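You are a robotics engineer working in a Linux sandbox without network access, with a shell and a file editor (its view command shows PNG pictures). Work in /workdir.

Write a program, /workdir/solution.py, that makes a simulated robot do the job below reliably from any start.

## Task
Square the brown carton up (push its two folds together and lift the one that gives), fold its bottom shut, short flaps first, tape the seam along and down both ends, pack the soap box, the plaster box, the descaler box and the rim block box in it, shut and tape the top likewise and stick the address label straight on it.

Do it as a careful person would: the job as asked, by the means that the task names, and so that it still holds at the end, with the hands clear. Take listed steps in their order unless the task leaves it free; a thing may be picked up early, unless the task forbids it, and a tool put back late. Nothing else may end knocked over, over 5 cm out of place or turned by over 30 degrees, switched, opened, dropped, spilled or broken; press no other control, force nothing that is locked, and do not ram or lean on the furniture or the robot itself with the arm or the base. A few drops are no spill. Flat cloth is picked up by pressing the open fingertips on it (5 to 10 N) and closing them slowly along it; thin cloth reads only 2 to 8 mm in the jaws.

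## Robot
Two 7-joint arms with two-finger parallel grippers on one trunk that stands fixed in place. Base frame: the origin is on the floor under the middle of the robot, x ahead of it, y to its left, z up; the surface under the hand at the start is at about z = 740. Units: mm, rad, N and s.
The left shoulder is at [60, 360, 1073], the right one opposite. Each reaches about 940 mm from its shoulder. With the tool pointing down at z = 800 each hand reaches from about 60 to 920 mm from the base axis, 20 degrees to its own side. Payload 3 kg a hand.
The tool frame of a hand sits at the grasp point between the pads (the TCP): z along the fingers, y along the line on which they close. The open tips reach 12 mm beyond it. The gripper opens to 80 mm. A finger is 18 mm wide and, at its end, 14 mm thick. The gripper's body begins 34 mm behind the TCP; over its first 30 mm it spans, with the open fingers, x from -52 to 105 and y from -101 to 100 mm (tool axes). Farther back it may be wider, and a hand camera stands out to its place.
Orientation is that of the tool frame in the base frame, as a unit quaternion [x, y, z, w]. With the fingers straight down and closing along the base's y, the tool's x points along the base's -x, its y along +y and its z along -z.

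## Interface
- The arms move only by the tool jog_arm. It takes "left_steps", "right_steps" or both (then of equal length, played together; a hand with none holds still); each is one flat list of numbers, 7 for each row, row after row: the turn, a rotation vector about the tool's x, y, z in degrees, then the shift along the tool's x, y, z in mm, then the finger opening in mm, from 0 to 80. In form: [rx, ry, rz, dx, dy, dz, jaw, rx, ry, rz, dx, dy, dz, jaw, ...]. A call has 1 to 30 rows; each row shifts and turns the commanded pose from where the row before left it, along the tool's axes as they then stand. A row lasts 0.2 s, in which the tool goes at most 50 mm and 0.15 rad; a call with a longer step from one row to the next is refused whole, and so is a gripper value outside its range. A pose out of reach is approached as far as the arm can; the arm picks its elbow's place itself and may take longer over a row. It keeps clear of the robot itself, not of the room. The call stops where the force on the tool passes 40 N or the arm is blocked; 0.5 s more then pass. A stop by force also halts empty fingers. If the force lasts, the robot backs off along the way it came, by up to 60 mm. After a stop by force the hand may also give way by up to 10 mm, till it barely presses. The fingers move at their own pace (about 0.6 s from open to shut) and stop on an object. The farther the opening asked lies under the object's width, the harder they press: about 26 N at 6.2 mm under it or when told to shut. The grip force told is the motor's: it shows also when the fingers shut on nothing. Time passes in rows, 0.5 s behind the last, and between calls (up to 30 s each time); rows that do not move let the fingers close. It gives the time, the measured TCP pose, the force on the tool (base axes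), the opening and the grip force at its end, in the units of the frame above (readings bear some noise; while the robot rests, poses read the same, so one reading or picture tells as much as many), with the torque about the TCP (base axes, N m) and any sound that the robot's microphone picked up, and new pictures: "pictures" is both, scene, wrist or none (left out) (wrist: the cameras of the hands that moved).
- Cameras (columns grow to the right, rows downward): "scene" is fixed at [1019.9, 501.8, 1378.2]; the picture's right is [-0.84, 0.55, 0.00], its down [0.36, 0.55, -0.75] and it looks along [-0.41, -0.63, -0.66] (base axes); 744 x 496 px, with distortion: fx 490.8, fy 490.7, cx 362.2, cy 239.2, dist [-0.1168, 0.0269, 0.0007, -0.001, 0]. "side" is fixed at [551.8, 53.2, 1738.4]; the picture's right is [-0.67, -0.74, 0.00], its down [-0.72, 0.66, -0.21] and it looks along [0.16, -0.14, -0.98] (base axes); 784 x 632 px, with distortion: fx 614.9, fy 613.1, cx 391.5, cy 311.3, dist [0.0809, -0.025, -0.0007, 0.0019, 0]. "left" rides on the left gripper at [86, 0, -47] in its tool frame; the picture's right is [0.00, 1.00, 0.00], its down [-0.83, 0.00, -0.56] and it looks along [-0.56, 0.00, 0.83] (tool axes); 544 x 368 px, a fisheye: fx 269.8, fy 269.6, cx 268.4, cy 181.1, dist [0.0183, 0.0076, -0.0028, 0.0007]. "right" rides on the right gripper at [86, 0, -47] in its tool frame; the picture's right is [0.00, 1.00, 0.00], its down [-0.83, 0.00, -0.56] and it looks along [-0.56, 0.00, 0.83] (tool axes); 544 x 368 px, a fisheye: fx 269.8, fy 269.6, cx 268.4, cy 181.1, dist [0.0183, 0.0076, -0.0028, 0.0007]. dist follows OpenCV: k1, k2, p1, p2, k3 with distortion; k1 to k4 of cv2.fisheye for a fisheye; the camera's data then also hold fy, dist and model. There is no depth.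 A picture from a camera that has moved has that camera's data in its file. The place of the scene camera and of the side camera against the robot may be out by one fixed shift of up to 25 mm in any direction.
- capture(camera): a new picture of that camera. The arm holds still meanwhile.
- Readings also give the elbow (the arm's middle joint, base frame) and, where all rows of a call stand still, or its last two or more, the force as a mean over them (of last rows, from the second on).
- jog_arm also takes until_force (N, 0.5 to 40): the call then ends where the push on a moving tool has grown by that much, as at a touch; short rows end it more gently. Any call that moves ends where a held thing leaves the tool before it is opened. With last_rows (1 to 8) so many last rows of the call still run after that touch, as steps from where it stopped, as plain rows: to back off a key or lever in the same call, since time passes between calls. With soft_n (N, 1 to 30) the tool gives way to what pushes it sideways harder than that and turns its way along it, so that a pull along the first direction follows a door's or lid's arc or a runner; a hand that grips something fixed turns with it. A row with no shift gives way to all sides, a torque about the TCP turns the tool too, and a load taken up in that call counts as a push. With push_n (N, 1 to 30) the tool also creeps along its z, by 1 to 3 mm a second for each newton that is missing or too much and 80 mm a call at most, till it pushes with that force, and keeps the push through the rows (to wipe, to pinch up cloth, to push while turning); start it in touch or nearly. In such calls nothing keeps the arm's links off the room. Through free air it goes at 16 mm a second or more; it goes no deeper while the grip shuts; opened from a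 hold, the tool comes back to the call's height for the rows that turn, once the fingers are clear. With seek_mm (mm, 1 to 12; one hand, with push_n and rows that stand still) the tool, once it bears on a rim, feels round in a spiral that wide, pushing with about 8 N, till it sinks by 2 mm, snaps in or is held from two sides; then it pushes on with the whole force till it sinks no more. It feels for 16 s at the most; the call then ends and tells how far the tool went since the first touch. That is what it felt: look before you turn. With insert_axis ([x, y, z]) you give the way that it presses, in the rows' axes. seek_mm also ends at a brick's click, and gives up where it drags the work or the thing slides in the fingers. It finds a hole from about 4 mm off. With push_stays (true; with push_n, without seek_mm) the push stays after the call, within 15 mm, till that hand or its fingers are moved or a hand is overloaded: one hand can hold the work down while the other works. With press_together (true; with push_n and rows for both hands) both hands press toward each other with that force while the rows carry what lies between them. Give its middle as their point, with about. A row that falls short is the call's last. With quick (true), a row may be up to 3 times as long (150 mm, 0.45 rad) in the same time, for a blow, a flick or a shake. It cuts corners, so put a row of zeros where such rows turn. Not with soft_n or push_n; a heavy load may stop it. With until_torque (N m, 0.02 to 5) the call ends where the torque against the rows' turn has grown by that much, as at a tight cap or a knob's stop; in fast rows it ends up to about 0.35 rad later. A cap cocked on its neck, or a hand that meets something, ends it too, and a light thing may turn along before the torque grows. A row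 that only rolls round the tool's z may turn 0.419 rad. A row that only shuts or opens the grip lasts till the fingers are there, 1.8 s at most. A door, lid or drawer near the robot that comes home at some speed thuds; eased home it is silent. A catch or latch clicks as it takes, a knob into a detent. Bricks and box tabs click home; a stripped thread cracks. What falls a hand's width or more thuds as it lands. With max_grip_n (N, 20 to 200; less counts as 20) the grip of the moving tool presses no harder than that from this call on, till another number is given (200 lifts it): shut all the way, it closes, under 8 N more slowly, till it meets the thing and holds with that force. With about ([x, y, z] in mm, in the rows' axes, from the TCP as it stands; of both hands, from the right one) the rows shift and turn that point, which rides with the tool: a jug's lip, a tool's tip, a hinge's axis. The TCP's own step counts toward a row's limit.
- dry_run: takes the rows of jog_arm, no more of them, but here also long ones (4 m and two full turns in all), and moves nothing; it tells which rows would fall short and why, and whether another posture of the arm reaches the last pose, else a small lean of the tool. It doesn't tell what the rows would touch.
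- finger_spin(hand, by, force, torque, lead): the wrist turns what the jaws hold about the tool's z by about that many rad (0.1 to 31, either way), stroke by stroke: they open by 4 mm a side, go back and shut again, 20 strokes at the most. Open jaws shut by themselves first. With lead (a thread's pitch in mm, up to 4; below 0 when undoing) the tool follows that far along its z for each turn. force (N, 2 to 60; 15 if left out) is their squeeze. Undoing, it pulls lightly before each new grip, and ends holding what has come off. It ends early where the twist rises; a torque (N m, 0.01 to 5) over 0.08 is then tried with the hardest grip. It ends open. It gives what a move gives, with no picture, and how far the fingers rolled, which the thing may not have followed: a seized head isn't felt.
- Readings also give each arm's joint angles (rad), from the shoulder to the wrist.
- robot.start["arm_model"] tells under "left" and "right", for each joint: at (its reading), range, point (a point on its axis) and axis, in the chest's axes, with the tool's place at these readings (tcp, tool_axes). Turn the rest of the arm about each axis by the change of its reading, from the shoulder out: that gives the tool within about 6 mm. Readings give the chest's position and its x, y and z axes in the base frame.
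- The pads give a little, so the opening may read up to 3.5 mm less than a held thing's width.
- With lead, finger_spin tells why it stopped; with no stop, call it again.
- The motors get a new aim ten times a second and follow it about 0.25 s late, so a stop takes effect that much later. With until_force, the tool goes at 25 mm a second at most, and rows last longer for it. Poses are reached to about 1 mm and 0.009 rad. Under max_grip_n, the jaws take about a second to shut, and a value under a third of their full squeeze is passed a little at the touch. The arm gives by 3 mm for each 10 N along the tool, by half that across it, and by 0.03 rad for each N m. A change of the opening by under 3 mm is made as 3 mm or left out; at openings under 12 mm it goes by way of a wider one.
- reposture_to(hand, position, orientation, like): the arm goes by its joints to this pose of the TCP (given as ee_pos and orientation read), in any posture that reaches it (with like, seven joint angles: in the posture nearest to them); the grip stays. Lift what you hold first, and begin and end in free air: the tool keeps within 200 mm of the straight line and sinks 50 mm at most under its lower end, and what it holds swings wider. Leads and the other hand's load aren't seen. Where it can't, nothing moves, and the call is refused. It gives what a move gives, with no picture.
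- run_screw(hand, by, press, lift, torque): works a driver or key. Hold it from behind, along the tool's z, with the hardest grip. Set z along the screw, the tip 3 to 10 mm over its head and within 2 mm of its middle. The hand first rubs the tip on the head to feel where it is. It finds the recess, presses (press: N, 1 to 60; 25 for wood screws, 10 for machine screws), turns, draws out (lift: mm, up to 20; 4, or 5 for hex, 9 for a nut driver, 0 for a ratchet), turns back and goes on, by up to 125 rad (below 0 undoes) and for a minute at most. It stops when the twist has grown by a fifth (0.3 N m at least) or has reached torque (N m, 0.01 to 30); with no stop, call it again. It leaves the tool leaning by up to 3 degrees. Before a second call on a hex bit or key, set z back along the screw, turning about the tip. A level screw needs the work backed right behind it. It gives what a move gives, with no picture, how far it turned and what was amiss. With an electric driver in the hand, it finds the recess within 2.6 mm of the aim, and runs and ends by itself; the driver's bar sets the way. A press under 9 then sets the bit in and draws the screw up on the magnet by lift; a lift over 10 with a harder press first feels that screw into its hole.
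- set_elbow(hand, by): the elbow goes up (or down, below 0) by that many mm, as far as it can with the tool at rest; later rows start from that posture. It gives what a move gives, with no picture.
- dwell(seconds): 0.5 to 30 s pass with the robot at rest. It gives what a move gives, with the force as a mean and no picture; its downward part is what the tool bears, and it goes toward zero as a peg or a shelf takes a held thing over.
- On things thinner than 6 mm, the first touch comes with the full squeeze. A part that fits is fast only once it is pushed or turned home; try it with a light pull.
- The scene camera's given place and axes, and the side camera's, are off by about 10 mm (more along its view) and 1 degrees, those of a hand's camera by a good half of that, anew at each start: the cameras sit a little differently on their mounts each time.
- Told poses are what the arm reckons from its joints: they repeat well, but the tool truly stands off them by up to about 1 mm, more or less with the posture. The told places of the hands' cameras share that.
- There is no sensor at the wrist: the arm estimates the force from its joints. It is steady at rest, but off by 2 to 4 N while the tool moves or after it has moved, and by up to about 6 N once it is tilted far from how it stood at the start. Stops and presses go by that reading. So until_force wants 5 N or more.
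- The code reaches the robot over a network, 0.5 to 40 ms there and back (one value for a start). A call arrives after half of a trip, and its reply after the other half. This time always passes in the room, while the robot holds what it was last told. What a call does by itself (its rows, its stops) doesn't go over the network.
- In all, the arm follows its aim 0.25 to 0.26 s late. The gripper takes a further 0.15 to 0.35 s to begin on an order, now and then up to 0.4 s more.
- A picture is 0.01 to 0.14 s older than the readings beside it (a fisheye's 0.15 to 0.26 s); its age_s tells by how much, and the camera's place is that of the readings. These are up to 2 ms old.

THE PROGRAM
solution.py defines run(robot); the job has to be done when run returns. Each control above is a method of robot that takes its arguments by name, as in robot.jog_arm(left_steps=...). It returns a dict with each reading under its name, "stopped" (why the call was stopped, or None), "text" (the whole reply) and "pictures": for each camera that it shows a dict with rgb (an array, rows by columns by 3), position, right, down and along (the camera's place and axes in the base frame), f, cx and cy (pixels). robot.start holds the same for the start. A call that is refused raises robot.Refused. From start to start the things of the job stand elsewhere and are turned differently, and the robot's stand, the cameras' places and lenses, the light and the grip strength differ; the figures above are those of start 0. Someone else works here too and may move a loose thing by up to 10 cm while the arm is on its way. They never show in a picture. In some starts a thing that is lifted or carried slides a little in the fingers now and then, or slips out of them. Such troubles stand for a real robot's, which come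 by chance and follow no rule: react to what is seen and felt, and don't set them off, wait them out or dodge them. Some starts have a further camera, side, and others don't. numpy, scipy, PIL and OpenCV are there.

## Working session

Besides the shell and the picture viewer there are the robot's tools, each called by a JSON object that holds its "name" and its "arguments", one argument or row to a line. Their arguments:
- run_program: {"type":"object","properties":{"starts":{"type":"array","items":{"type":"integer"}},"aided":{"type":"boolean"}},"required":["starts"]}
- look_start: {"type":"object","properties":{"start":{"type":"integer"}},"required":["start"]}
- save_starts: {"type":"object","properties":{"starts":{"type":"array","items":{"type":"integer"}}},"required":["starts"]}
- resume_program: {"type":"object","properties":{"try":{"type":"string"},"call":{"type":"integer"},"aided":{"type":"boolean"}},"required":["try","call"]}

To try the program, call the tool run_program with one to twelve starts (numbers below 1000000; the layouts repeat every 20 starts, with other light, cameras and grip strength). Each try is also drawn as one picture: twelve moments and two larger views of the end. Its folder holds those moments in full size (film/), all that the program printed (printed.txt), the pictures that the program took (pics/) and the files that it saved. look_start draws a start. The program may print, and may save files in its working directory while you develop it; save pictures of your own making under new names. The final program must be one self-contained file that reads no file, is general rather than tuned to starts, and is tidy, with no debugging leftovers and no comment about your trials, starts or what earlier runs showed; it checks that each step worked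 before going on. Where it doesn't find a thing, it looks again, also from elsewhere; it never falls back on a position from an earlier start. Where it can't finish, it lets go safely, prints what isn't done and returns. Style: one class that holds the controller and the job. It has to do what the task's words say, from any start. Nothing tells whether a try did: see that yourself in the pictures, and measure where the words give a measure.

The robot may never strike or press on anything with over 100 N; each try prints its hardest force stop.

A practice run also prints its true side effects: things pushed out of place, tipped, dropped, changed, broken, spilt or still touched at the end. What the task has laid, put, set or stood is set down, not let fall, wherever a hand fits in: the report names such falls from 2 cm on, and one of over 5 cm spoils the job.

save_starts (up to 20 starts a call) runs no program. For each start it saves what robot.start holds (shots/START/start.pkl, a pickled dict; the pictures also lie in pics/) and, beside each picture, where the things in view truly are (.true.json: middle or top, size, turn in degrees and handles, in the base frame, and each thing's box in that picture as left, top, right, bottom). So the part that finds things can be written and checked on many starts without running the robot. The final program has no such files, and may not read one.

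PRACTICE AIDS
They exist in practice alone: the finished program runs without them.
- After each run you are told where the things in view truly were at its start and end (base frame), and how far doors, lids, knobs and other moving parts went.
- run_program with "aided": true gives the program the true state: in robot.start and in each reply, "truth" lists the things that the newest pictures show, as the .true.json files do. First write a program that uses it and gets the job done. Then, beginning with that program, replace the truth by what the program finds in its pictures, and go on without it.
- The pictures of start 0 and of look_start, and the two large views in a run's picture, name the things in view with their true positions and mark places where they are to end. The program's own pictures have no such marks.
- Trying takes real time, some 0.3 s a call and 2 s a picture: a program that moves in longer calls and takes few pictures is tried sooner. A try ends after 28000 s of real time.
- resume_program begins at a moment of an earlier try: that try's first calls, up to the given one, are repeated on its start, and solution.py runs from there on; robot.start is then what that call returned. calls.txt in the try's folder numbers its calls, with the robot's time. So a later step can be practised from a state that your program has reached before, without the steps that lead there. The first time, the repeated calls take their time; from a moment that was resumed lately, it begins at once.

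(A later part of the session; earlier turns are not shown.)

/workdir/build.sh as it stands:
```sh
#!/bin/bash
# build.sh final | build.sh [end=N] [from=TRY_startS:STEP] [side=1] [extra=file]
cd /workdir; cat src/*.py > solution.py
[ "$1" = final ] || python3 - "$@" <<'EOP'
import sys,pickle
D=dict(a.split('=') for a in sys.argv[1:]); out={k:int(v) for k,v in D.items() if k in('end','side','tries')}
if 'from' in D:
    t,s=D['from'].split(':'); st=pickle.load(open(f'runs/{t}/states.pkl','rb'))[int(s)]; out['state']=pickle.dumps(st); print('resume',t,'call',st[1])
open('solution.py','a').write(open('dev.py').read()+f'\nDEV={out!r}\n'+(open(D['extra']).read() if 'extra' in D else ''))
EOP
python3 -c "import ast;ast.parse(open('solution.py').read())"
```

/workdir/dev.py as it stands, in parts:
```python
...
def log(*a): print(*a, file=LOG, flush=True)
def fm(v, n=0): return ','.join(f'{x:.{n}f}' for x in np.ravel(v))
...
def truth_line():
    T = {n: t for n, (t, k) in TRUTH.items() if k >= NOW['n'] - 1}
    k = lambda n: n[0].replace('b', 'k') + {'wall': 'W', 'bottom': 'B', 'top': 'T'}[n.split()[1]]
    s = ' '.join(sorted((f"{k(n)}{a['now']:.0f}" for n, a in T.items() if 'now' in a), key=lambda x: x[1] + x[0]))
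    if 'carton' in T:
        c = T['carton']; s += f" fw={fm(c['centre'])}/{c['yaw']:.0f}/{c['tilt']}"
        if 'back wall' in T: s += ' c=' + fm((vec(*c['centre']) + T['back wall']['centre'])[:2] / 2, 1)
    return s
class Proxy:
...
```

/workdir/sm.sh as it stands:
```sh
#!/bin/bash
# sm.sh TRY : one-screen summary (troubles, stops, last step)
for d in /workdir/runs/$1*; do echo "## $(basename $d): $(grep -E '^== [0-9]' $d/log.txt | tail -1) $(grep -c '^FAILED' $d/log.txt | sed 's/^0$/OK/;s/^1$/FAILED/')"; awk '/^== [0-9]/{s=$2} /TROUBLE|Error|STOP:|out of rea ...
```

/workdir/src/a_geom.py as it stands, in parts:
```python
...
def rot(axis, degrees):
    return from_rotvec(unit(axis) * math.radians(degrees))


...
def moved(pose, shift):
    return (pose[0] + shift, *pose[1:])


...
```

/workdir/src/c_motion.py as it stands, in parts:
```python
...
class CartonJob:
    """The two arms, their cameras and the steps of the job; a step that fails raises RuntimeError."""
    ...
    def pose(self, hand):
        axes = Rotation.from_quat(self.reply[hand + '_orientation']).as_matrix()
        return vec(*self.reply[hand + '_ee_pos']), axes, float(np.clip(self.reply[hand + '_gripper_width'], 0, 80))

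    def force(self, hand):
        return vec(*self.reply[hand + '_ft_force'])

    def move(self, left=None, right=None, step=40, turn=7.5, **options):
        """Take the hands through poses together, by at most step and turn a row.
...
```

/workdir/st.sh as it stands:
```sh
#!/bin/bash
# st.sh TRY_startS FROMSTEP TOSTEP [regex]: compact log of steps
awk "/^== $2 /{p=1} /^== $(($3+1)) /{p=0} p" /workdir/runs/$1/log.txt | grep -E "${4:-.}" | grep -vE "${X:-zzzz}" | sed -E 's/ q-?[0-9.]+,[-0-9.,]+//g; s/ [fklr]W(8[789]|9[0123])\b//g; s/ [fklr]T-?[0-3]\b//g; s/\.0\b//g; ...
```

```bash
cd /workdir; ./sm.sh 091; W=200 ./st.sh 091_start101 4 4 | head -130
```

```text
## 091_start100: == 16 put the tape gun back OK
  s1 [36] 66s square_up:762 STOP:row 3 (right hand): passed its limit at 40 N |r 660,-483,753 F0,0,-1 w50
  s1 TROUBLE row 3 (right hand): passed its limit at 40 N (the readings are from after the stop); the commanded pose is now the measured one
  s8 [261] 570s stroke:630 STOP:row 9 (left hand): changed by as much as was asked; the commanded pose now li |l 782,210,781 F-1,-4,2 w0
  s9 [291] 630s stroke:630 STOP:row 9 (left hand): changed by as much as was asked; the commanded pose now li |l 742,53,785 F-0,-1,1 w0
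## 091_start101: == 4 tape the bottom FAILED
  s4 [136] 301s end_tape:1105 STOP:row 9 (right hand): changed by as much as was asked; the commanded pose now l |r 423,-86,1024 F-6,3,-6 w22
  s4 TROUBLE the tape does not cover the seam and both ends
  s4 TROUBLE the carton does not slide into place
  s4 TROUBLE the carton does not slide into place
  s4 TROUBLE the carton does not slide into place
  s4 TROUBLE the carton does not slide into place
  s4 TROUBLE the carton does not slide into place
## 091_start102: == 16 put the tape gun back OK
  s8 [238] 505s stroke:630 STOP:row 8 (left hand): changed by as much as was asked; the commanded pose now li |l 774,164,781 F1,1,0 w0
  s13 [377] 824s end_tape:1105 STOP:row 11 (right hand): changed by as much as was asked; the commanded pose now  |r 423,-83,949 F-2,2,-5 w24 ! heard: rip
## 091_start103: == 4 tape the bottom FAILED
  s4 [145] 326s end_tape:1105 STOP:row 11 (right hand): changed by as much as was asked; the commanded pose now  |r 429,-112,1023 F-0,0,-6 w22 ! heard: rip
  s4 TROUBLE the tape does not cover the seam and both ends
  s4 TROUBLE the carton does not slide into place
  s4 TROUBLE the carton does not slide into place
  s4 TROUBLE the carton does not slide into place
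  s4 TROUBLE the carton does not slide into place
  s4 TROUBLE the carton does not slide into place
## 091_start104: == 16 put the tape gun back OK
  s4 [108] 244s take_gun:1021 STOP:row 10 (right hand): the held thing left the tool; the commanded pose is now the measured one |r 743,-610,917 F0,-1,-0 w0
  s4 TROUBLE row 10 (right hand): the held thing left the tool; the commanded pose is now the measured one
## 091_start106: == 16 put the tape gun back OK
  s2 [58] 116s fold_short_flaps:906 |l 559,-162,942 F2,-2,6 w80 |r 813,-188,955 F-3,1,6 w66 ! left hand out of reach, approached as far as the arm can: row 14 (row 14: th
  s4 [143] 305s end_tape:1105 STOP:row 11 (right hand): changed by as much as was asked; the commanded pose now  |r 420,-86,1008 F-1,0,-6 w24
  s7 [219] 472s stroke:630 STOP:row 9 (left hand): changed by as much as was asked; the commanded pose now li |l 652,78,790 F0,0,2 w0
  s8 [249] 531s stroke:630 STOP:row 9 (left hand): changed by as much as was asked; the commanded pose now li |l 801,114,781 F-3,1,2 w0
  s13 [389] 849s end_tape:1105 STOP:row 5 (right hand): changed by as much as was asked; the commanded pose now l |r 405,-83,948 F-1,2,-5 w22 ! heard: rip
## 091_start107: == 4 tape the bottom FAILED
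  s4 [133] 290s end_tape:1105 STOP:row 5 (right hand): changed by as much as was asked; the commanded pose now l |r 406,-84,1033 F2,-1,-4 w22 ! heard: rip
  s4 TROUBLE the tape does not cover the seam and both ends
  s4 TROUBLE the carton does not slide into place
  s4 TROUBLE the carton does not slide into place
  s4 TROUBLE the carton does not slide into place
  s4 TROUBLE the carton does not slide into place
  s4 TROUBLE the carton does not slide into place
## 091_start108: == 16 put the tape gun back OK
  s6 [205] 448s take_box:1366 STOP:row 4 (left hand): the held thing left the tool; the commanded pose is now the measured one |l 676,163,856 F1,-1,0 w30
  s6 TROUBLE row 4 (left hand): the held thing left the tool; the commanded pose is now the measured one
  s8 [268] 573s stroke:630 STOP:row 8 (left hand): changed by as much as was asked; the commanded pose now li |l 778,159,781 F2,1,2 w0
  s9 [298] 631s stroke:630 STOP:row 7 (left hand): changed by as much as was asked; the commanded pose now li |l 787,36,786 F-0,1,1 w0
== 4 tape the bottom
89 find_gun |r 600,-480,1010 F-2,0,1 w80 fB40 kB43 lB88 rB89 h158 c=686,-186
90 find_gun |r 600,-480,1010 F-2,1,0 w80 fB40 kB43 lB88 rB89 h158 c=686,-186
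91 find_gun |r 660,-560,990 F-0,1,-1 w80 fB40 kB43 lB88 rB89 h158 c=686,-186
92 find_gun |r 660,-560,990 F-2,0,-1 w80 fB40 kB43 rB89 h158 c=686,-186
93 take_gun |r 744,-610,841 F-2,-0,-1 w60 fB40 kB43 rB89 h158 c=686,-186
94 take_gun |r 744,-610,841 F-2,1,0 w60 fB40 kB43 rB89 h158 c=686,-186
  FIT21 take_gun red or orange 704.1,-616.9,9.9 q0.72 red tape gun=784,-586,769/10 
95 take_gun |r 743,-610,767 F-1,-0,-0 w44 fB40 kB43 lB88 rB89 h158 c=686,-186
96 shut |r 743,-610,767 F-1,-0,-0 w28 fB40 kB43 lB88 rB89 h158
97 shut |r 743,-610,767 F-4,1,2 w22 fB40 kB43 lB88 rB89 h158
98 take_gun |r 743,-610,916 F-2,1,-6 w22 fB40 kB43 lB88 rB89 h158 c=686,-186
99 take_gun |r 690,-520,1010 F-2,-2,-5 w22 fB40 kB43 lB88 rB89 h158 c=686,-186
  NOTE gun in tool: centre -43.8,17.4,9.6 handle 46.5,-0.7,-14.8 pitch 15.1 yaw 10 tilt 0
101 roll |r 778,-289,1219 F-4,3,-7 w22 fB40 kB43 lB88 rB89 h158
102 roll |r 820,-235,1211 F-3,1,-4 w22 fB40 kB43 lB88 rB89 h158
103 measure_gun |l 584,-146,1117 F-2,2,0 w80 fB40 kB43 lB88 rB89 h158 c=686,-186
104 measure_gun |l 584,-147,1116 F-2,2,0 w80 fB40 kB43 lB88 rB89 h158 c=686,-186
  FIT22 measure_gun red or orange -2.3,0.1,-1.2,-0.2,-0.1,0.3 q0.74 red tape gun=842,-247,1171/-23 
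  NOTE gun in tool: centre -43.2,17.2,8.8 handle 47.2,-0.3,-15.1 pitch 14.8 yaw -23 tilt 90
106 hold_flaps |l 626,-163,1071 F-0,-0,1 w80 fB40 kB43 lB88 rB89 h158 c=686,-186
107 hold_flaps |l 627,-163,1071 F0,-0,1 w80 fB40 kB43 lB88 rB89 h158 c=686,-186
  FIT23 locate 686.2,-187,-22.1,88.3,43.7,88.3,38.7,88.6 q0.69 fB40 kB43 lB88 rB89 h158 c=686,-186
108 hold_flaps |l 627,-167,943 F-2,-0,10 w25 fB90 kB90 lB90 rB90 h159 c=685,-188
109 bear_down |l 627,-167,942 F-3,2,16 w25 fB90 kB90 lB90 rB90 h159 c=685,-188
110 bear_down |l 627,-168,942 F-4,2,19 w25 fB90 kB90 lB90 rB90 h159 c=685,-188
111 hold_flaps |l 627,-168,942 F-4,2,19 w25 fB90 kB90 lB90 rB90 h159 c=685,-188
  FIT24 locate 685.1,-188.2,-20.9,87.8,90.2,90,90.5,90 q0.88 fB90 kB90 lB90 rB90 h159 c=685,-188
112 hold_flaps |l 623,-167,943 F-2,1,18 w25 fB90 kB90 lB90 rB90 h159 c=685,-189
113 roll |r 897,-267,1058 F-4,3,-6 w22 fB90 kB90 lB90 rB90 h159 c=685,-189
114 roll |r 882,-261,1058 F-3,3,-4 w22 fB90 kB90 lB90 rB90 h159 c=685,-189
115 roll |r 881,-261,1058 F-5,4,-5 w22 ! heard: rip fB90 kB90 lB90 rB90 h159 c=684.5,-189
116 roll |r 881,-261,1067 F-4,3,-7 w22 fB90 kB90 lB90 rB90 h159 c=684.5,-189
117 roll |r 882,-261,1067 F-4,2,-5 w22 fB90 kB90 lB90 rB90 h159 c=685,-189.5
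118 roll |r 881,-261,1079 F-4,2,-5 w22 ! heard: rip fB90 kB90 lB90 rB90 h159 c=685,-189.5
119 roll |r 882,-261,1096 F-5,2,-6 w22 ! heard: rip fB90 kB90 lB90 rB90 h159 c=685,-189
120 roll |r 788,-226,1159 F-2,2,-6 w22 fB90 kB90 lB90 rB90 h159 c=685,-189
121 feel_top STOP:row 15 (right hand): changed by as much as was asked|r 788,-225,1136 F-3,2,-2 w22 ! heard: rip fB90 kB90 lB90 rB90 h159 c=685,-189
122 feel_top |r 788,-225,1136 F-4,2,-1 w22 fB90 kB90 lB90 rB90 h159 c=685,-189
  NOTE creep 7.8 4.8
123 roll |r 682,-186,1136 F-0,1,11 w22 ! heard: rip, rip, rip fB90 kB90 lB90 rB90 h159 c=685,-189
124 tape_seam |l 623,-166,968 F-2,0,0 w25 fB90 kB90 lB90 rB90 h159 c=685,-189
125 tape_seam |l 677,-133,969 F2,1,3 w80 fB90 kB90 lB90 rB90 h159 c=685,-188.5
126 tape_seam |l 676,-131,943 F1,1,11 w80 fB90 kB90 lB90 rB90 h159 c=685,-188.5
127 bear_down |l 677,-131,943 F1,1,20 w80 fB90 kB90 lB90 rB90 h159 c=685,-188.5
128 bear_down |l 677,-131,943 F2,1,22 w80 fB90 kB90 lB90 rB90 h159 c=685,-188.5
129 roll |r 522,-125,1103 F-3,1,4 w23 ! heard: rip, rip, rip fB90 kB90 lB90 rB90 h159 c=685,-188
130 roll |r 464,-102,1087 F-2,2,0 w23 ! heard: rip, rip fB90 kB90 lB90 rB90 h159 c=685,-188
131 roll |r 394,-75,1036 F-3,1,-3 w22 fB90 kB90 lB90 rB90 h159 c=685,-188
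132 roll |r 405,-79,1036 F-5,4,-6 w22 fB90 kB90 lB90 rB90 h159 c=685,-188
133 end_tape |r 432,-88,1035 F-11,4,-5 w24 ! heard: rip fB90 kB90 lB90 rB90 h160 c=689.5,-189.5
134 end_tape |r 404,-79,1036 F-2,2,-7 w22 fB90 kB90 lB90 rB90 h160 c=689.5,-189.5
135 roll |r 404,-78,1024 F-2,3,-5 w22 fB90 kB90 lB90 rB90 h160 c=689.5,-189.5
136 end_tape STOP:row 9 (right hand): changed by as much as was asked|r 423,-86,1024 F-6,3,-6 w22 fB90 kB90 lB90 rB90 h160 c=690,-189.5
137 end_tape |r 404,-79,1024 F-3,1,-4 w22 fB90 kB90 lB90 rB90 h160 c=690,-189.5
138 roll |r 404,-79,1016 F-3,3,-3 w22 fB90 kB90 lB90 rB90 h160 c=690,-189.5
139 end_tape |r 434,-90,1015 F-6,1,-6 w22 fB90 kB90 lB90 rB90 h162 c=703.5,-192.5
140 end_tape |r 404,-79,1015 F-3,1,-6 w22 fB90 kB90 lB90 rB90 h162 c=703.5,-192.5
141 roll |r 404,-79,1007 F-4,2,-5 w22 fB90 kB90 lB90 rB90 h162 c=703.5,-192.5
142 end_tape |r 434,-90,1007 F-6,2,-3 w22 fB90 kB90 lB90 rB90 h162 c=704,-192.5
143 end_tape |r 404,-79,1006 F-3,1,-6 w22 fB90 kB90 lB90 rB90 h162 c=704,-192.5
144 roll |r 404,-78,998 F-3,2,-6 w22 fB90 kB90 lB90 rB90 h162 c=704,-192.5
145 end_tape |r 434,-90,998 F-6,3,-6 w22 fB90 kB90 lB90 rB90 h162 c=704,-192.5
146 end_tape |r 404,-79,998 F-1,0,-7 w22 fB90 kB90 lB90 rB90 h162 c=704,-192.5
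147 roll |r 424,-86,1004 F-4,3,-4 w22 fB90 kB90 lB90 rB90 h162 c=704,-192.5
148 roll |r 440,-93,1024 F-5,2,-8 w22 fB90 kB90 lB90 rB90 h162 c=704,-192.5
149 roll |r 465,-102,1046 F-5,1,-6 w22 fB90 kB90 lB90 rB90 h162 c=704,-192.5
150 roll |r 492,-112,1064 F-5,2,-4 w22 fB90 kB90 lB90 rB90 h162 c=704,-192.5
151 roll |r 430,-89,1084 F-4,2,-7 w22 fB90 kB90 lB90 rB90 h162 c=704,-192.5
152 tape_seam |l 678,-130,1023 F1,-0,2 w80 fB90 kB90 lB90 rB90 h162 c=704,-192.5
  NOTE gun in tool: centre -50.2,16.9,9.2 handle 41.2,0.1,-13.2 pitch 13.8 yaw -22 tilt 90
154 roll |r 500,-330,1233 F-4,3,-5 w22 ! heard: snap fB90 kB90 lB90 rB90 h162 c=704,-192.5
155 return_gun |r 707,-549,992 F-1,-1,-5 w22 fB90 kB90 lB90 rB90 h162 c=704,-192.5
156 return_gun |r 741,-610,795 F-2,0,-4 w22 fB90 kB90 lB90 rB90 h162 c=704,-192.5
157 return_gun |r 742,-610,771 F-2,0,-4 w22 fB90 kB90 lB90 rB90 h162 c=704,-192.5
158 return_gun |r 741,-610,771 F-2,2,1 w44 fB90 kB90 lB90 rB90 h162 c=704,-192.5
159 return_gun |r 740,-610,920 F-1,-1,1 w44 fB90 kB90 lB90 rB90 h162 c=704,-192.5
160 rest |l 602,90,1072 F0,-2,1 w80 |r 600,-419,1061 F-1,0,-1 w80 fB90 kB90 lB90 rB90 h162 c=704,-192.5
161 check_tape |l 552,-116,1019 F1,-1,1 w80 fB90 kB90 lB90 rB90 h162 c=704,-192.5
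162 check_tape |l 552,-116,1019 F1,-2,1 w80 fB90 kB90 lB90 rB90 h162 c=704,-192.5
163 rest |l 601,90,1063 F-0,-0,-0 w80 fB90 kB90 lB90 rB90 h162 c=704,-192.5
164 check_tape |r 774,-318,1038 F-2,-2,1 w80 fB90 kB90 lB90 rB90 h162 c=704,-192.5
165 check_tape |r 774,-318,1038 F-2,-2,2 w80 fB90 kB90 lB90 rB90 h162 c=704,-192.5
166 check_tape |r 670,-396,1078 F-0,-1,-1 w80 fB90 kB90 lB90 rB90 h162 c=704,-192.5
167 rest |r 601,-419,1060 F-1,1,-1 w80 fB90 kB90 lB90 rB90 h162 c=704,-192.5
  FIT25 locate 704.3,-192.7,-17.9,87.4,90.2,90,90.5,90 q0.86 fB90 kB90 lB90 rB90 h162 c=704,-192.5
  NOTE contrast 23.5,23.1,22.6,24.9,25.5,24,23.3,23,22.4,22.9,22.7,21.3,20.7,22.2,22.4,19.5,17.2,17.4
  NOTE contrast 85.8,85.3,85.6,84.7,84.7,85,85.2,85.6,85.6,84.9,86.4,85.3,76.7,41.5,12.3,2.3,0.6,0.3
  NOTE contrast 51.6,49.5,48.5,47.8,45.9,44.5,43.4,41.2,39.3,37.3,35.6,34.1,32.6,34.3
  NOTE TROUBLE the tape does not cover the seam and both ends
168 withdraw |l 601,90,1083 F0,0,0 w80 fB90 kB90 lB90 rB90 h162 c=704,-192.5
169 withdraw |r 600,-419,1080 F-2,1,-3 w80 fB90 kB90 lB90 rB90 h162 c=704,-192.5
170 withdraw |l 601,90,1083 F1,0,0 w80 |r 600,-419,1080 F-2,1,-3 w80 fB90 kB90 lB90 rB90 h162 c=704,-192.5
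171 rest |l 600,90,1061 F-0,0,1 w80 |r 599,-420,1060 F-2,0,-0 w80 fB90 kB90 lB90 rB90 h162 c=704,-192.5
172 review |l 560,-0,1126 F1,1,1 w80 |r 560,-331,1127 F-1,-1,-0 w80 fB90 kB90 lB90 rB90 h162 c=704,-192.5
173 review |l 561,0,1126 F1,1,1 w80 |r 560,-331,1127 F-1,-0,-1 w80 fB90 kB90 lB90 rB90 h162 c=704,-192.5
  FIT31 locate 705.1,-193.2,-18,87.8,97.7,97.9,95.3,95.6 q0.79 fB90 kB90 lB90 rB90 h162 c=704,-192.5
174 rest |l 600,90,1059 F-0,0,2 w80 |r 600,-421,1059 F-4,1,-1 w80 fB90 kB90 lB90 rB90 h162 c=704,-192.5
175 rest |l 601,90,1060 F-1,-1,2 w80 |r 601,-420,1060 F-2,1,-2 w80 fB90 kB90 lB90 rB90 h162 c=704,-192.5
176 straighten |l 695,-45,939 F1,1,3 w80 |r 610,-308,938 F-3,2,-0 w80 fB90 kB90 lB90 rB90 h162 c=704,-192.5
177 straighten |l 688,-68,899 F1,1,3 w80 |r 617,-284,899 F-2,2,-1 w80 fB90 kB90 lB90 rB90 h162 c=704,-192.5
178 straighten |l 686,-78,899 F5,11,3 w80 |r 623,-275,899 F-7,-9,-1 w80 fB90 kB90 lB90 rB90 h162 c=704,-192
  NOTE clamp 4.6,11.3,2.6 -7.4,-9.2,-1.4
179 straighten |l 663,-68,899 F5,10,3 w80 |r 596,-262,899 F-4,-6,-2 w80 fB90 kB90 lB90 rB90 h160 c=704,-191
180 straighten |l 665,-58,899 F2,-0,2 w80 |r 590,-273,898 F-2,3,-2 w80 fB90 kB90 lB90 rB90 h160 c=704,-191.5
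181 straighten |l 678,-19,1068 F-0,1,3 w80 |r 578,-311,1068 F-1,1,-2 w80 fB90 kB90 lB90 rB90 h160 c=704,-191.5
182 rest |l 601,90,1060 F-1,-1,1 w80 |r 600,-421,1060 F-2,3,-1 w80 fB90 kB90 lB90 rB90 h160 c=704,-191.5
183 review |l 560,-0,1126 F1,-1,-1 w80 |r 560,-329,1127 F-1,-1,-2 w80 fB90 kB90 lB90 rB90 h160 c=704,-191.5
184 review |l 560,-0,1126 F0,-1,-1 w80 |r 560,-330,1127 F-2,-0,-1 w80 fB90 kB90 lB90 rB90 h160 c=704,-191.5
  FIT37 locate 704.5,-192,-19.7,88.1,95.1,95.5,95.1,93.1 q0.75 fB90 kB90 lB90 rB90 h160 c=704,-191.5
185 rest |l 599,89,1060 F2,-1,1 w80 |r 600,-420,1059 F-1,1,-1 w80 fB90 kB90 lB90 rB90 h160 c=704,-191.5
  NOTE TROUBLE the carton does not slide into place
186 withdraw |l 600,90,1080 F1,-1,0 w80 fB90 kB90 lB90 rB90 h160 c=704,-191.5
187 withdraw |r 600,-419,1080 F-1,1,-0 w80 fB90 kB90 lB90 rB90 h160 c=704,-191.5
188 withdraw |l 600,90,1080 F1,-1,0 w80 |r 600,-419,1080 F-1,1,-1 w80 fB90 kB90 lB90 rB90 h160 c=704,-191.5
189 rest |l 600,91,1059 F1,-0,0 w80 |r 600,-420,1060 F1,1,-0 w80 fB90 kB90 lB90 rB90 h160 c=704,-191.5
190 review |l 560,-1,1127 F-1,1,-0 w80 |r 560,-330,1127 F-2,0,-2 w80 fB90 kB90 lB90 rB90 h160 c=704,-191.5
191 review |l 560,-0,1127 F-1,1,0 w80 |r 560,-330,1127 F-1,0,-2 w80 fB90 kB90 lB90 rB90 h160 c=704,-191.5
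  FIT43 locate 704.3,-191.8,-19.6,88.3,95.2,94.1,95.5,93.8 q0.76 fB90 kB90 lB90 rB90 h160 c=704,-191.5
192 rest |l 600,90,1060 F-1,-2,1 w80 |r 600,-420,1061 F-2,0,-0 w80 fB90 kB90 lB90 rB90 h160 c=704,-191.5
193 rest |r 600,-420,1060 F-2,1,-0 w80 fB90 kB90 lB90 rB90 h160 c=704,-191.5
194 rest |l 600,89,1060 F-0,-2,1 w80 |r 600,-420,1060 F-1,-0,-1 w80 fB90 kB90 lB90 rB90 h160 c=704,-191.5
195 rest |r 600,-419,1060 F-1,1,2 w80 fB90 kB90 lB90 rB90 h160 c=704,-191.5
196 straighten |l 699,-42,939 F2,-0,3 w80 |r 606,-304,939 F-1,1,-2 w80 fB90 kB90 lB90 rB90 h160 c=704,-191.5
197 straighten |l 691,-66,899 F2,1,4 w80 |r 614,-281,899 F-3,1,2 w80 fB90 kB90 lB90 rB90 h160 c=704,-191.5
198 straighten |l 689,-76,899 F5,11,3 w80 |r 620,-270,899 F-6,-9,-1 w80 fB90 kB90 lB90 rB90 h160 c=704,-190.5
  NOTE clamp 5.4,10.8,3 -5.7,-9.2,-0.7
199 straighten |l 664,-68,898 F5,10,3 w80 |r 596,-262,899 F-5,-9,-1 w80 fB90 kB90 lB90 rB90 h160 c=704.5,-191
200 straighten |l 666,-57,898 F1,-1,4 w80 |r 591,-273,899 F-4,4,-2 w80 fB90 kB90 lB90 rB90 h160 c=704,-191
201 straighten |l 678,-20,1068 F2,0,2 w80 |r 578,-311,1069 F-2,0,0 w80 fB90 kB90 lB90 rB90 h160 c=704,-191
```

```bash
cd /workdir && for s in 103 107; do echo "# $s"; W=150 ./st.sh 091_start$s 4 4 'end_tape|heard: snap|contrast|straighten|clamp|bear_down|creep' | sed -E 's/ [fklr]B(89|90)//g' | head -34; done; ls runs/091_start101/ | head -20; ls runs/091_start101/film; cat tp.sh
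```

```text
# 103
88 straighten |l 692,-39,938 F-0,1,0 w80 |r 585,-295,940 F3,0,-1 w80 fB37 kB44 h158 c=686,-187
89 straighten |l 683,-63,899 F-1,1,1 w80 |r 595,-272,898 F1,-0,1 w80 fB37 kB44 h158 c=686,-187
90 straighten |l 681,-72,899 F5,12,-0 w80 |r 601,-263,897 F-3,-10,-1 w80 fB37 kB44 h157 c=686.5,-186.5
  NOTE clamp 5.1,12.1,-0.3 -2.9,-10.2,-1.4
91 straighten |l 664,-67,899 F5,12,1 w80 |r 596,-262,898 F-2,-12,0 w80 fB37 kB43 h161 c=687.5,-184
92 straighten |l 665,-57,898 F1,0,1 w80 |r 591,-272,898 F4,1,-1 w80 fB37 kB43 h161 c=687,-185
93 straighten |l 678,-20,1068 F0,1,-0 w80 |r 578,-310,1068 F2,1,-2 w80 fB37 kB43 h161 c=687,-185
119 bear_down |l 628,-173,943 F-2,2,18 w21 h162 c=685,-189.5
120 bear_down |l 628,-173,943 F-3,3,20 w21 h162 c=685,-189.5
  NOTE creep 7.3 3.5
137 bear_down |l 674,-137,944 F1,0,17 w80 h162 c=684.5,-189
142 end_tape |r 430,-113,1035 F-6,2,-4 w22 ! heard: rip h166 c=705,-191.5
143 end_tape |r 401,-104,1035 F2,1,-5 w22 h166 c=705,-191.5
145 end_tape STOP:row 11 (right hand): changed by as much as was asked|r 429,-112,1023 F-0,0,-6 w22 ! heard: rip h166 c=706,-191.5
146 end_tape |r 399,-104,1024 F3,0,-7 w22 h166 c=706,-191.5
148 end_tape |r 430,-112,1014 F-1,1,-6 w22 h166 c=707,-191.5
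149 end_tape |r 400,-104,1015 F3,2,-6 w22 h166 c=707,-191.5
151 end_tape |r 430,-113,1007 F-0,1,-4 w22 h166 c=707.5,-192
152 end_tape |r 400,-103,1008 F3,0,-4 w22 h166 c=707.5,-192
154 end_tape |r 431,-112,999 F-1,-0,-4 w22 h166 c=707.5,-192
155 end_tape |r 400,-103,1000 F3,1,-6 w22 h166 c=707.5,-192
163 roll |r 516,-347,1232 F3,0,-5 w22 ! heard: snap h166 c=707.5,-192
  NOTE contrast 23.6,24.1,26.6,27.3,28.4,28.5,27.8,27,27,26.4,26.3,25.4,24.7,23.9,23.7,22.1,20.6,19.1
  NOTE contrast 83.9,84.5,84.7,83.2,85.8,87.5,85.6,81.6,82.3,86.7,83.8,63.6,26.2,5.4,0.1,0.5,0.6,0.7
  NOTE contrast 49.3,45.8,45.5,44.9,43.8,42.9,41.5,39.9,37.9,36,35,32.9,30.4,29.8
186 straighten |l 690,-45,939 F1,1,1 w80 |r 622,-314,938 F2,1,0 w80 h166 c=707.5,-192
187 straighten |l 683,-68,898 F-0,1,1 w80 |r 628,-289,899 F2,-0,-0 w80 h166 c=707.5,-192
188 straighten |l 682,-79,898 F2,11,1 w80 |r 632,-280,900 F-0,-12,-2 w80 h166 c=708,-191.5
  NOTE clamp 2,11,0.8 -0.4,-11.5,-1.5
189 straighten |l 664,-68,899 F4,10,0 w80 |r 596,-262,899 F-1,-10,1 w80 h160 c=706,-191.5
190 straighten |l 665,-57,899 F0,1,1 w80 |r 591,-272,899 F2,1,0 w80 h160 c=706,-192
191 straighten |l 678,-19,1068 F0,1,0 w80 |r 578,-310,1069 F2,-2,-1 w80 h160 c=706,-192
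209 straighten |l 701,-43,939 F-1,2,2 w80 |r 607,-303,939 F1,-0,0 w80 h160 c=706,-192
210 straighten |l 693,-65,899 F0,1,1 w80 |r 614,-279,898 F4,-0,1 w80 h160 c=706,-192
# 107
109 bear_down |l 617,-166,943 F-4,1,16 w23 h161 c=680,-175.5
110 bear_down |l 617,-166,943 F-4,2,19 w23 h161 c=680,-175.5
  NOTE creep 4.4 4.6
127 bear_down |l 670,-121,943 F1,-1,17 w80 h162 c=679,-172.5
128 bear_down |l 670,-120,943 F1,-1,21 w80 h162 c=679,-172.5
133 end_tape STOP:row 5 (right hand): changed by as much as was asked|r 406,-84,1033 F2,-1,-4 w22 ! heard: rip h163 c=680,-172.5
134 end_tape |r 400,-83,1035 F2,-1,-5 w22 h163 c=680,-172.5
136 end_tape |r 430,-93,1023 F1,-1,-4 w22 ! heard: rip h167 c=706,-175
137 end_tape |r 400,-83,1023 F2,-0,-4 w22 h167 c=706,-175
139 end_tape |r 430,-92,1014 F1,0,-4 w22 h167 c=706.5,-175.5
140 end_tape |r 400,-82,1014 F2,-1,-4 w22 h167 c=706.5,-175.5
142 end_tape |r 430,-92,1006 F2,-1,-4 w22 h167 c=707,-175.5
143 end_tape |r 400,-82,1006 F2,-1,-4 w22 h167 c=707,-175.5
145 end_tape |r 430,-92,998 F-0,1,-5 w22 h167 c=707,-175.5
146 end_tape |r 400,-82,998 F3,-0,-4 w22 h167 c=707,-175.5
154 roll |r 507,-326,1229 F1,-0,-4 w22 ! heard: snap h167 c=707,-175.5
  NOTE contrast 31.8,32.8,36.6,37.6,41.1,42.9,41.7,41.6,37.9,33.9,32.5,31.8,28.8,27.2,25.7,24.2,21.5,19.1
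  NOTE contrast 90.4,84.9,85.1,86.4,85.2,88.2,82.7,80.4,88.5,92,81.7,51.9,11.4,1.1,0.3,0.8,2,1.2
  NOTE contrast 54.4,51.5,52.1,48,44.7,44.3,43.8,41.5,38.7,39.2,37.2,35.1,35.3,33.5
176 straighten |l 685,-31,939 F1,-1,2 w80 |r 625,-301,939 F2,-1,1 w80 h167 c=707,-175.5
177 straighten |l 680,-55,899 F0,-0,2 w80 |r 630,-277,899 F2,1,2 w80 h167 c=707,-175.5
178 straighten |l 680,-64,899 F3,11,1 w80 |r 634,-267,900 F-1,-12,-0 w80 h167 c=706,-177
  NOTE clamp 2.8,10.9,1.1 -1,-11.6,-0.2
179 straighten |l 664,-67,899 F4,9,1 w80 |r 596,-262,899 F-2,-9,0 w80 h160 c=704.5,-191
180 straighten |l 665,-58,899 F1,-1,2 w80 |r 591,-273,900 F1,-0,0 w80 h160 c=704.5,-191.5
181 straighten |l 678,-20,1069 F1,-2,1 w80 |r 577,-311,1069 F2,-1,1 w80 h160 c=704.5,-191.5
197 straighten |l 702,-42,939 F1,-0,2 w80 |r 606,-302,939 F2,-1,1 w80 h160 c=704.5,-191.5
198 straighten |l 693,-66,898 F1,-1,1 w80 |r 615,-279,898 F2,0,1 w80 h160 c=704.5,-191.5
199 straighten |l 691,-75,899 F4,10,1 w80 |r 620,-270,898 F-3,-11,-0 w80 h160 c=705,-190.5
  NOTE clamp 4.3,10.5,1.3 -3.2,-11.1,-0.2
200 straighten |l 664,-68,899 F4,9,0 w80 |r 596,-263,898 F-1,-10,1 w80 h160 c=704.5,-192.5
201 straighten |l 665,-58,899 F0,-2,0 w80 |r 591,-273,898 F2,-0,1 w80 h160 c=704,-192.5
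202 straighten |l 678,-20,1069 F-0,-1,1 w80 |r 578,-310,1069 F2,0,0 w80 h160 c=704,-192.5
216 straighten |l 703,-45,940 F1,-2,3 w80 |r 608,-304,940 F2,-0,1 w80 h160 c=704,-192.5
calls.txt
film
film.png
fit001.pkl
fit001_0.png
fit001_1.png
fit002.pkl
fit002_0.png
fit002_1.png
fit003.pkl
fit003_0.png
fit003_1.png
fit004.pkl
fit004_0.png
fit004_1.png
fit005.pkl
fit005_0.png
fit005_1.png
fit006.pkl
fit006_0.png
00_0s.png
01_25s.png
02_51s.png
03_91s.png
04_121s.png
05_156s.png
06_202s.png
07_246s.png
08_310s.png
09_407s.png
10_501s.png
11_583s.png
#!/bin/bash
# tp.sh TRY_startS STEP : taping trace
./st.sh $1 $2 $2 'roll:|feel_top|hold_flaps|NOTE|FIT.*(locate|measure)|tape_seam' | grep -v 'gun in tool' | sed -E 's/ [fklr]B(8[789]|9[0-3])//g; s/ w2[23]//; s/ ! heard:/ !/; s/ \|([rl]) / \1 /' | cut -c1-${W:-120} | sed -n "${3:-1,99}p"
```

```bash
cd /workdir; diff <(sed -n '/def end_tape/,/def feel_top/p' src.bak/f_tape.py) /dev/null | head -5; ls runs | tail -40 | tr '\n' ' '
```

```text
073_start7 074_start7 075_start7 076_start7 077_start0 077_start1 077_start2 077_start3 078_start0 078_start1 078_start2 078_start3 078_start4 078_start5 078_start6 078_start8 079_start1 080_start8 081_start8 082_start2 082_start3 082_start4 082_start5 082_start7 083_start4 084_start4 085_start8 086_start8 087_start8 088_start8 089_start8 090_start8 091_start100 091_start101 091_start102 091_start103 091_start104 091_start106 091_start107 091_start108 
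```

```bash
cd /workdir && for s in 100 102 104 106 108; do for st in 4 13; do echo "# $s $st: $(./st.sh 091_start$s $st $st 'end_tape|heard: snap' | awk 'NR%2==1 || /snap/' | sed -E 's/.*(STOP)[^|]*\|/S|/; s/^[0-9]+ [a-z_]+ //; s/ [fklr][BT](8[89]|9[01])//g; s/\|r ([0-9]+),[-0-9]+,([0-9]+) F([-0-9]+)[^ ]* w[0-9]+/\1@\2 F\3/; s/ ! heard://; s/,-[0-9.]+$//; s/ h[-0-9]+//' | tr '\n' ';')"; done; done
```

```text
# 100 4: 425@1035 F-5 rip c=684;425@1023 F-6 rip c=684;425@1014 F-5 c=684;425@1007 F-5 c=684;426@998 F-6 c=684;487@1065 F-5 snap c=684;
# 100 13: 872@983 F-1 snap, rip c=675;391@952 F-0;391@940 F-0;421@931 F-4 snap, rip;392@932 F0;392@923 F1;392@916 F0;482@980 F-4 snap;
# 102 4: 436@1036 F-6 rip c=686;437@1024 F-7 rip c=686;437@1015 F-5 c=686;437@1007 F-6 c=686;438@999 F-6 c=686;498@1065 F-1 snap c=686;
# 102 13: 873@984 F-0 snap, rip c=674.5;395@952 F-1;395@939 F1;396@931 F0;396@924 F-1;397@916 F3;490@1152 F-2 snap c=682.5;
# 104 4: 423@1034 F-6 rip c=680;424@1022 F-4 rip c=680;423@1013 F-5 c=680;423@1004 F-4 c=680;423@996 F-4 c=680;505@1228 F-0 snap c=680;
# 104 13: 422@952 F-6 rip;421@940 F-5 rip;421@931 F-3 snap, rip;421@924 F-4;421@916 F-3 rip;494@1146 F-0 snap c=675;
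# 106 4: 427@1036 F-6 rip c=680;426@1024 F-5 rip c=680;426@1015 F-6 c=680;S420@1008 F-1 c=680;427@1000 F-4 c=691.5;486@1064 F-4 snap c=692;
# 106 13: 876@983 F-1 snap, rip c=676.5;398@950 F2;398@939 F-0;398@930 F1;398@922 F-1;398@914 F-2;497@1146 F-2 snap c=699.5;
# 108 4: 424@1035 F-4 rip c=683;424@1022 F-5 rip c=683;425@1012 F-3 c=683.5;425@1004 F-5 c=683.5;425@996 F-5 c=683.5;511@1230 F1 snap c=683.5;
# 108 13: 871@983 F2 snap, rip c=674;397@948 F2;425@936 F-4 snap, rip;397@936 F2;397@927 F-0;397@920 F1;397@912 F1;491@1144 F0 snap c=674;
```

```bash
cd /workdir && sed -n '136,143p' runs/091_start103/calls.txt | cut -c1-200; W=170 ./st.sh 091_start103 4 4 | sed -E 's/ [fklr]B(89|90)//g' | grep -E '^1(2[01]|3[2-9]|4[0-3]) |FIT.*locate' ; cat x1.py | head -40
```

```text
136 303.4 s jog_arm
137 304.6 s jog_arm
138 311.1 s jog_arm
139 313.9 s jog_arm
140 317.0 s jog_arm
141 317.8 s jog_arm
142 320.5 s jog_arm
143 321.7 s jog_arm
  FIT20 locate 689.6,-187.1,-19,85.4,42.9,108.8,38.6,86.6 q0.73 fB37 kB43 h161 c=687,-185
  FIT29 locate 689.3,-187.1,-19,87.8,42.9,108.8,35.6,86.6 q0.71 fB37 kB43 h161 c=687,-185
120 bear_down |l 628,-173,943 F-3,3,20 w21 h162 c=685,-189.5
121 hold_flaps |l 628,-173,943 F-3,3,20 w21 h162 c=685,-189.5
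  FIT30 locate 686.6,-193.9,-17,88.2,89.8,90,89.4,90 q0.77 h162 c=685,-189.5
132 feel_top |r 792,-222,1136 F3,1,-2 w22 h162 c=684.5,-189.5
133 roll |r 685,-191,1136 F6,-1,14 w22 ! heard: rip, rip, rip h162 c=684.5,-189.5
134 tape_seam |l 624,-171,969 F-0,-0,1 w22 h162 c=684.5,-189.5
135 tape_seam |l 675,-139,967 F0,1,-0 w80 h162 c=684.5,-189
136 tape_seam |l 674,-137,944 F1,-0,11 w80 h162 c=684.5,-189
137 bear_down |l 674,-137,944 F1,0,17 w80 h162 c=684.5,-189
138 roll |r 521,-142,1104 F4,0,9 w23 ! heard: rip, rip, rip h162 c=685,-188.5
139 roll |r 461,-123,1087 F3,-0,4 w23 ! heard: rip, rip h162 c=685,-188.5
140 roll |r 391,-101,1035 F1,-0,-6 w22 h162 c=685,-188.5
141 roll |r 400,-104,1035 F-1,0,-5 w22 h162 c=685,-188.5
142 end_tape |r 430,-113,1035 F-6,2,-4 w22 ! heard: rip h166 c=705,-191.5
143 end_tape |r 401,-104,1035 F2,1,-5 w22 h166 c=705,-191.5
  FIT31 locate 708.7,-193,-12.8,89.1,89.8,90,89.4,90 q0.77 h166 c=707.5,-192
  FIT37 locate 708.6,-192.7,-13.9,88.6,97.8,96,88.3,96.1 q0.81 h166 c=707.5,-192
  FIT43 locate 705.6,-191.8,-20.1,88.6,95.3,92.8,87.4,93.2 q0.74 h160 c=706,-192
  FIT49 locate 705.5,-191.5,-20.1,88.8,92.7,90.4,87.1,91.9 q0.74 h160 c=706,-192
  FIT55 locate 704.7,-192.8,-19.9,88.7,95.4,93.1,87.5,92.9 q0.75 h160 c=705.5,-192.5
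  FIT61 locate 705,-192.7,-20,88.8,95.3,93,87.6,93.2 q0.74 h160 c=705.5,-192.5
  FIT67 locate 704.9,-192.1,-20,88.6,95.3,93.2,87.5,94.4 q0.74 h160 c=705.5,-191.5
  FIT73 locate 705,-191.9,-20.1,88.7,95.6,92.7,87.6,93.1 q0.73 h160 c=705.5,-191.5
  FIT79 locate 704.2,-192,-20.1,88.8,95.5,93.1,77.7,95.6 q0.70 h160 c=705,-192.5
  FIT85 locate 704.7,-192.4,-20,88.4,95.6,93.2,87.5,95.3 q0.73 h160 c=705,-192.5
  FIT91 locate 705.7,-192.2,-19.9,88.3,95.4,93.1,87.7,95.5 q0.74 h160 c=705.5,-192
_steps=CartonJob.steps
def steps(job):
    def drop_box(name,R,turn,up):
        job.move(right=job.watching()); job.take_box(name); R=job.taken_from[1] if R is None else R
        job.move((vec(690,280,740+up+80),R,0)); job.move((vec(690,280,740+up),rot(X,turn)@R,0),step=15)
        job.wait('left',4,80); job.move(moved(job.aim['left'],150*Z)); job.rest('left')
    def drop_in(name,z):
        job.move(right=job.watching()); job.take_box(name); job.carried=name
        job.move([job.inside(0,245,0),job.inside(0,z,0)],step=20); job.wait('left',4,70); job.move(job.inside(0,235,None))
    S=_steps(job)
    S[6:8]=[('b',lambda:drop_in('rim block box',125),3),S[6],('b2',lambda:drop_in('descaler box',125),3),S[7]]
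    return S
CartonJob.steps=steps
```

```bash
cd /workdir && cat > x2.py <<'EOF'
def run(robot):
    job = CartonJob(Proxy(robot)); NOW['n']=141
    job.aim['right']=(*job.pose('right')[:2],0); job.aim['left']=(*job.pose('left')[:2],80)
    along=rot(Z,-17)@X
    def st(tag):
        r=job.robot.capture(camera='side' if 'side' in robot.start.get('pictures',{}) else 'scene')
        log(tag,'L',fm(job.pose('left')[0],1),fm(job.force('left'),1),'R',fm(job.pose('right')[0],1),fm(job.force('right'),1),'T',fm(job.reply['right_torque'],2),truth_line())
    st('start')
    for i in range(11):
        job.move(right=moved(job.aim['right'],3*along),step=3); st(str(i))
EOF
./build.sh extra=x2.py
```

```text
(no output)
```

{"name": "resume_program", "arguments": {
  "try": "091_start103",
  "call": 141,
  "aided": true
}}

```text
start 103: the program ran to its end; ended at 327 s after 23 calls; force stops 0; side effects: supplies front bottom is still touched; supplies gun is still touched; picture: runs/092_start103/film.png
truly, at the start (base frame, mm): brown carton middle [738.0, -201.0, 742.0], turned -91.0 degrees; soap box middle [785.0, 3.0, 755.0], turned -68.0 degrees; brown carton inside top [693.0, -201.0, 828.0], turned -91.0 degrees; plaster box middle [767.0, 138.0, 753.0], turned -103.0 degrees; descaler box middle [666.0, 27.0, 757.0], turned -90.0 degrees; rim block box middle [640.0, 200.0, 756.0], turned -115.0 degrees; address label middle [895.0, 99.0, 815.0], turned -88.0 degrees; brown carton back bottom flap middle [641.0, -370.0, 752.0], turned to 0.0 degrees (shut 90.0, open 0.0); brown carton right bottom flap middle [644.0, -405.0, 745.0], turned to -0.0 degrees (shut 90.0, open 0.0); brown carton back wall middle [734.0, -371.0, 752.0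], turned to 178.0 degrees (shut 90.0, open 0.0); brown carton front bottom flap middle [644.0, -200.0, 742.0], turned to 0.0 degrees (shut 90.0, open 0.0); brown carton right wall middle [734.0, -407.0, 745.0], turned to 2.0 degrees (shut 90.0, open 0.0); brown carton left bottom flap middle [648.0, -165.0, 749.0], turned to 0.0 degrees (shut 90.0, open 0.0); brown carton left wall middle [738.0, -166.0, 749.0], turned to 2.0 degrees (shut 90.0, open 0.0); brown carton back top flap middle [828.0, -373.0, 752.0], turned to 0.0 degrees (shut 90.0, open 0.0); brown carton right top flap middle [824.0, -408.0, 745.0], turned to -0.0 degrees (shut 90.0, open 0.0)
truly, at the end (base frame, mm): brown carton middle [730.0, -108.0, 876.0], turned 166.0 degrees; soap box middle [785.0, 3.0, 755.0], turned -68.0 degrees; brown carton inside top [709.0, -193.0, 921.0], turned 166.0 degrees; plaster box middle [767.0, 138.0, 753.0], turned -103.0 degrees; descaler box middle [666.0, 27.0, 757.0], turned -90.0 degrees; rim block box middle [640.0, 200.0, 756.0], turned -115.0 degrees; address label middle [895.0, 99.0, 815.0], turned -88.0 degrees; brown carton front bottom flap middle [719.0, -150.0, 927.0], turned to 90.3 degrees (shut 90.0, open 0.0); brown carton right bottom flap middle [629.0, -175.0, 923.0], turned to 90.0 degrees (shut 90.0, open 0.0); red tape gun middle [480.0, -132.0, 1024.0], turned -17.0 degrees; brown carton back bottom flap middle [693.0, -233.0, 927.0], turned to 90.2 degrees (shut 90.0, open 0.0); brown carton right wall middle [588.0, -163.0, 876.0], turned to 87.7 degrees (shut 90.0, open 0.0); brown carton left bottom flap middle [783.0, -209.0, 923.0], turned to 90.0 degrees (shut 90.0, open 0.0); brown carton back wall middle [683.0, -275.0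, 876.0], turned to 92.3 degrees (shut 90.0, open 0.0); brown carton front top flap middle [730.0, -108.0, 783.0], turned to 0.3 degrees (shut 90.0, open 0.0); brown carton right top flap middle [589.0, -163.0, 787.0], turned to 1.2 degrees (shut 90.0, open 0.0)
truly, parts that move: brown carton back bottom flap turns from 90 (shut) to 0 (open) degrees: 0 at the start, -1.1 to 90.3 on the way, 90.2 at the end; brown carton right bottom flap turns from 90 (shut) to 0 (open) degrees: -0 at the start, -0 to 141.8 on the way, 90 at the end; brown carton back wall turns from 90 (shut) to 0 (open) degrees: 178 at the start, 53.5 to 178 on the way, 92.3 at the end; brown carton front bottom flap turns from 90 (shut) to 0 (open) degrees: 0 at the start, 0 to 90.3 on the way, 90.3 at the end; brown carton right wall turns from 90 (shut) to 0 (open) degrees: 2 at the start, 2 to 126.5 on the way, 87.7 at the end; brown carton left bottom flap turns from 90 (shut) to 0 (open) degrees: 0 at the start, 0 to 121.7 on the way, 90 at the end; brown carton left wall turns from 90 (shut) to 0 (open) degrees: 2 at the start, 2 to 126.5 on the way, 87.7 at the end; brown carton back top flap turns from 90 (shut) to 0 (open) degrees: 0 at the start, -1.4 to 2 on the way, 1.7 at the end
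```

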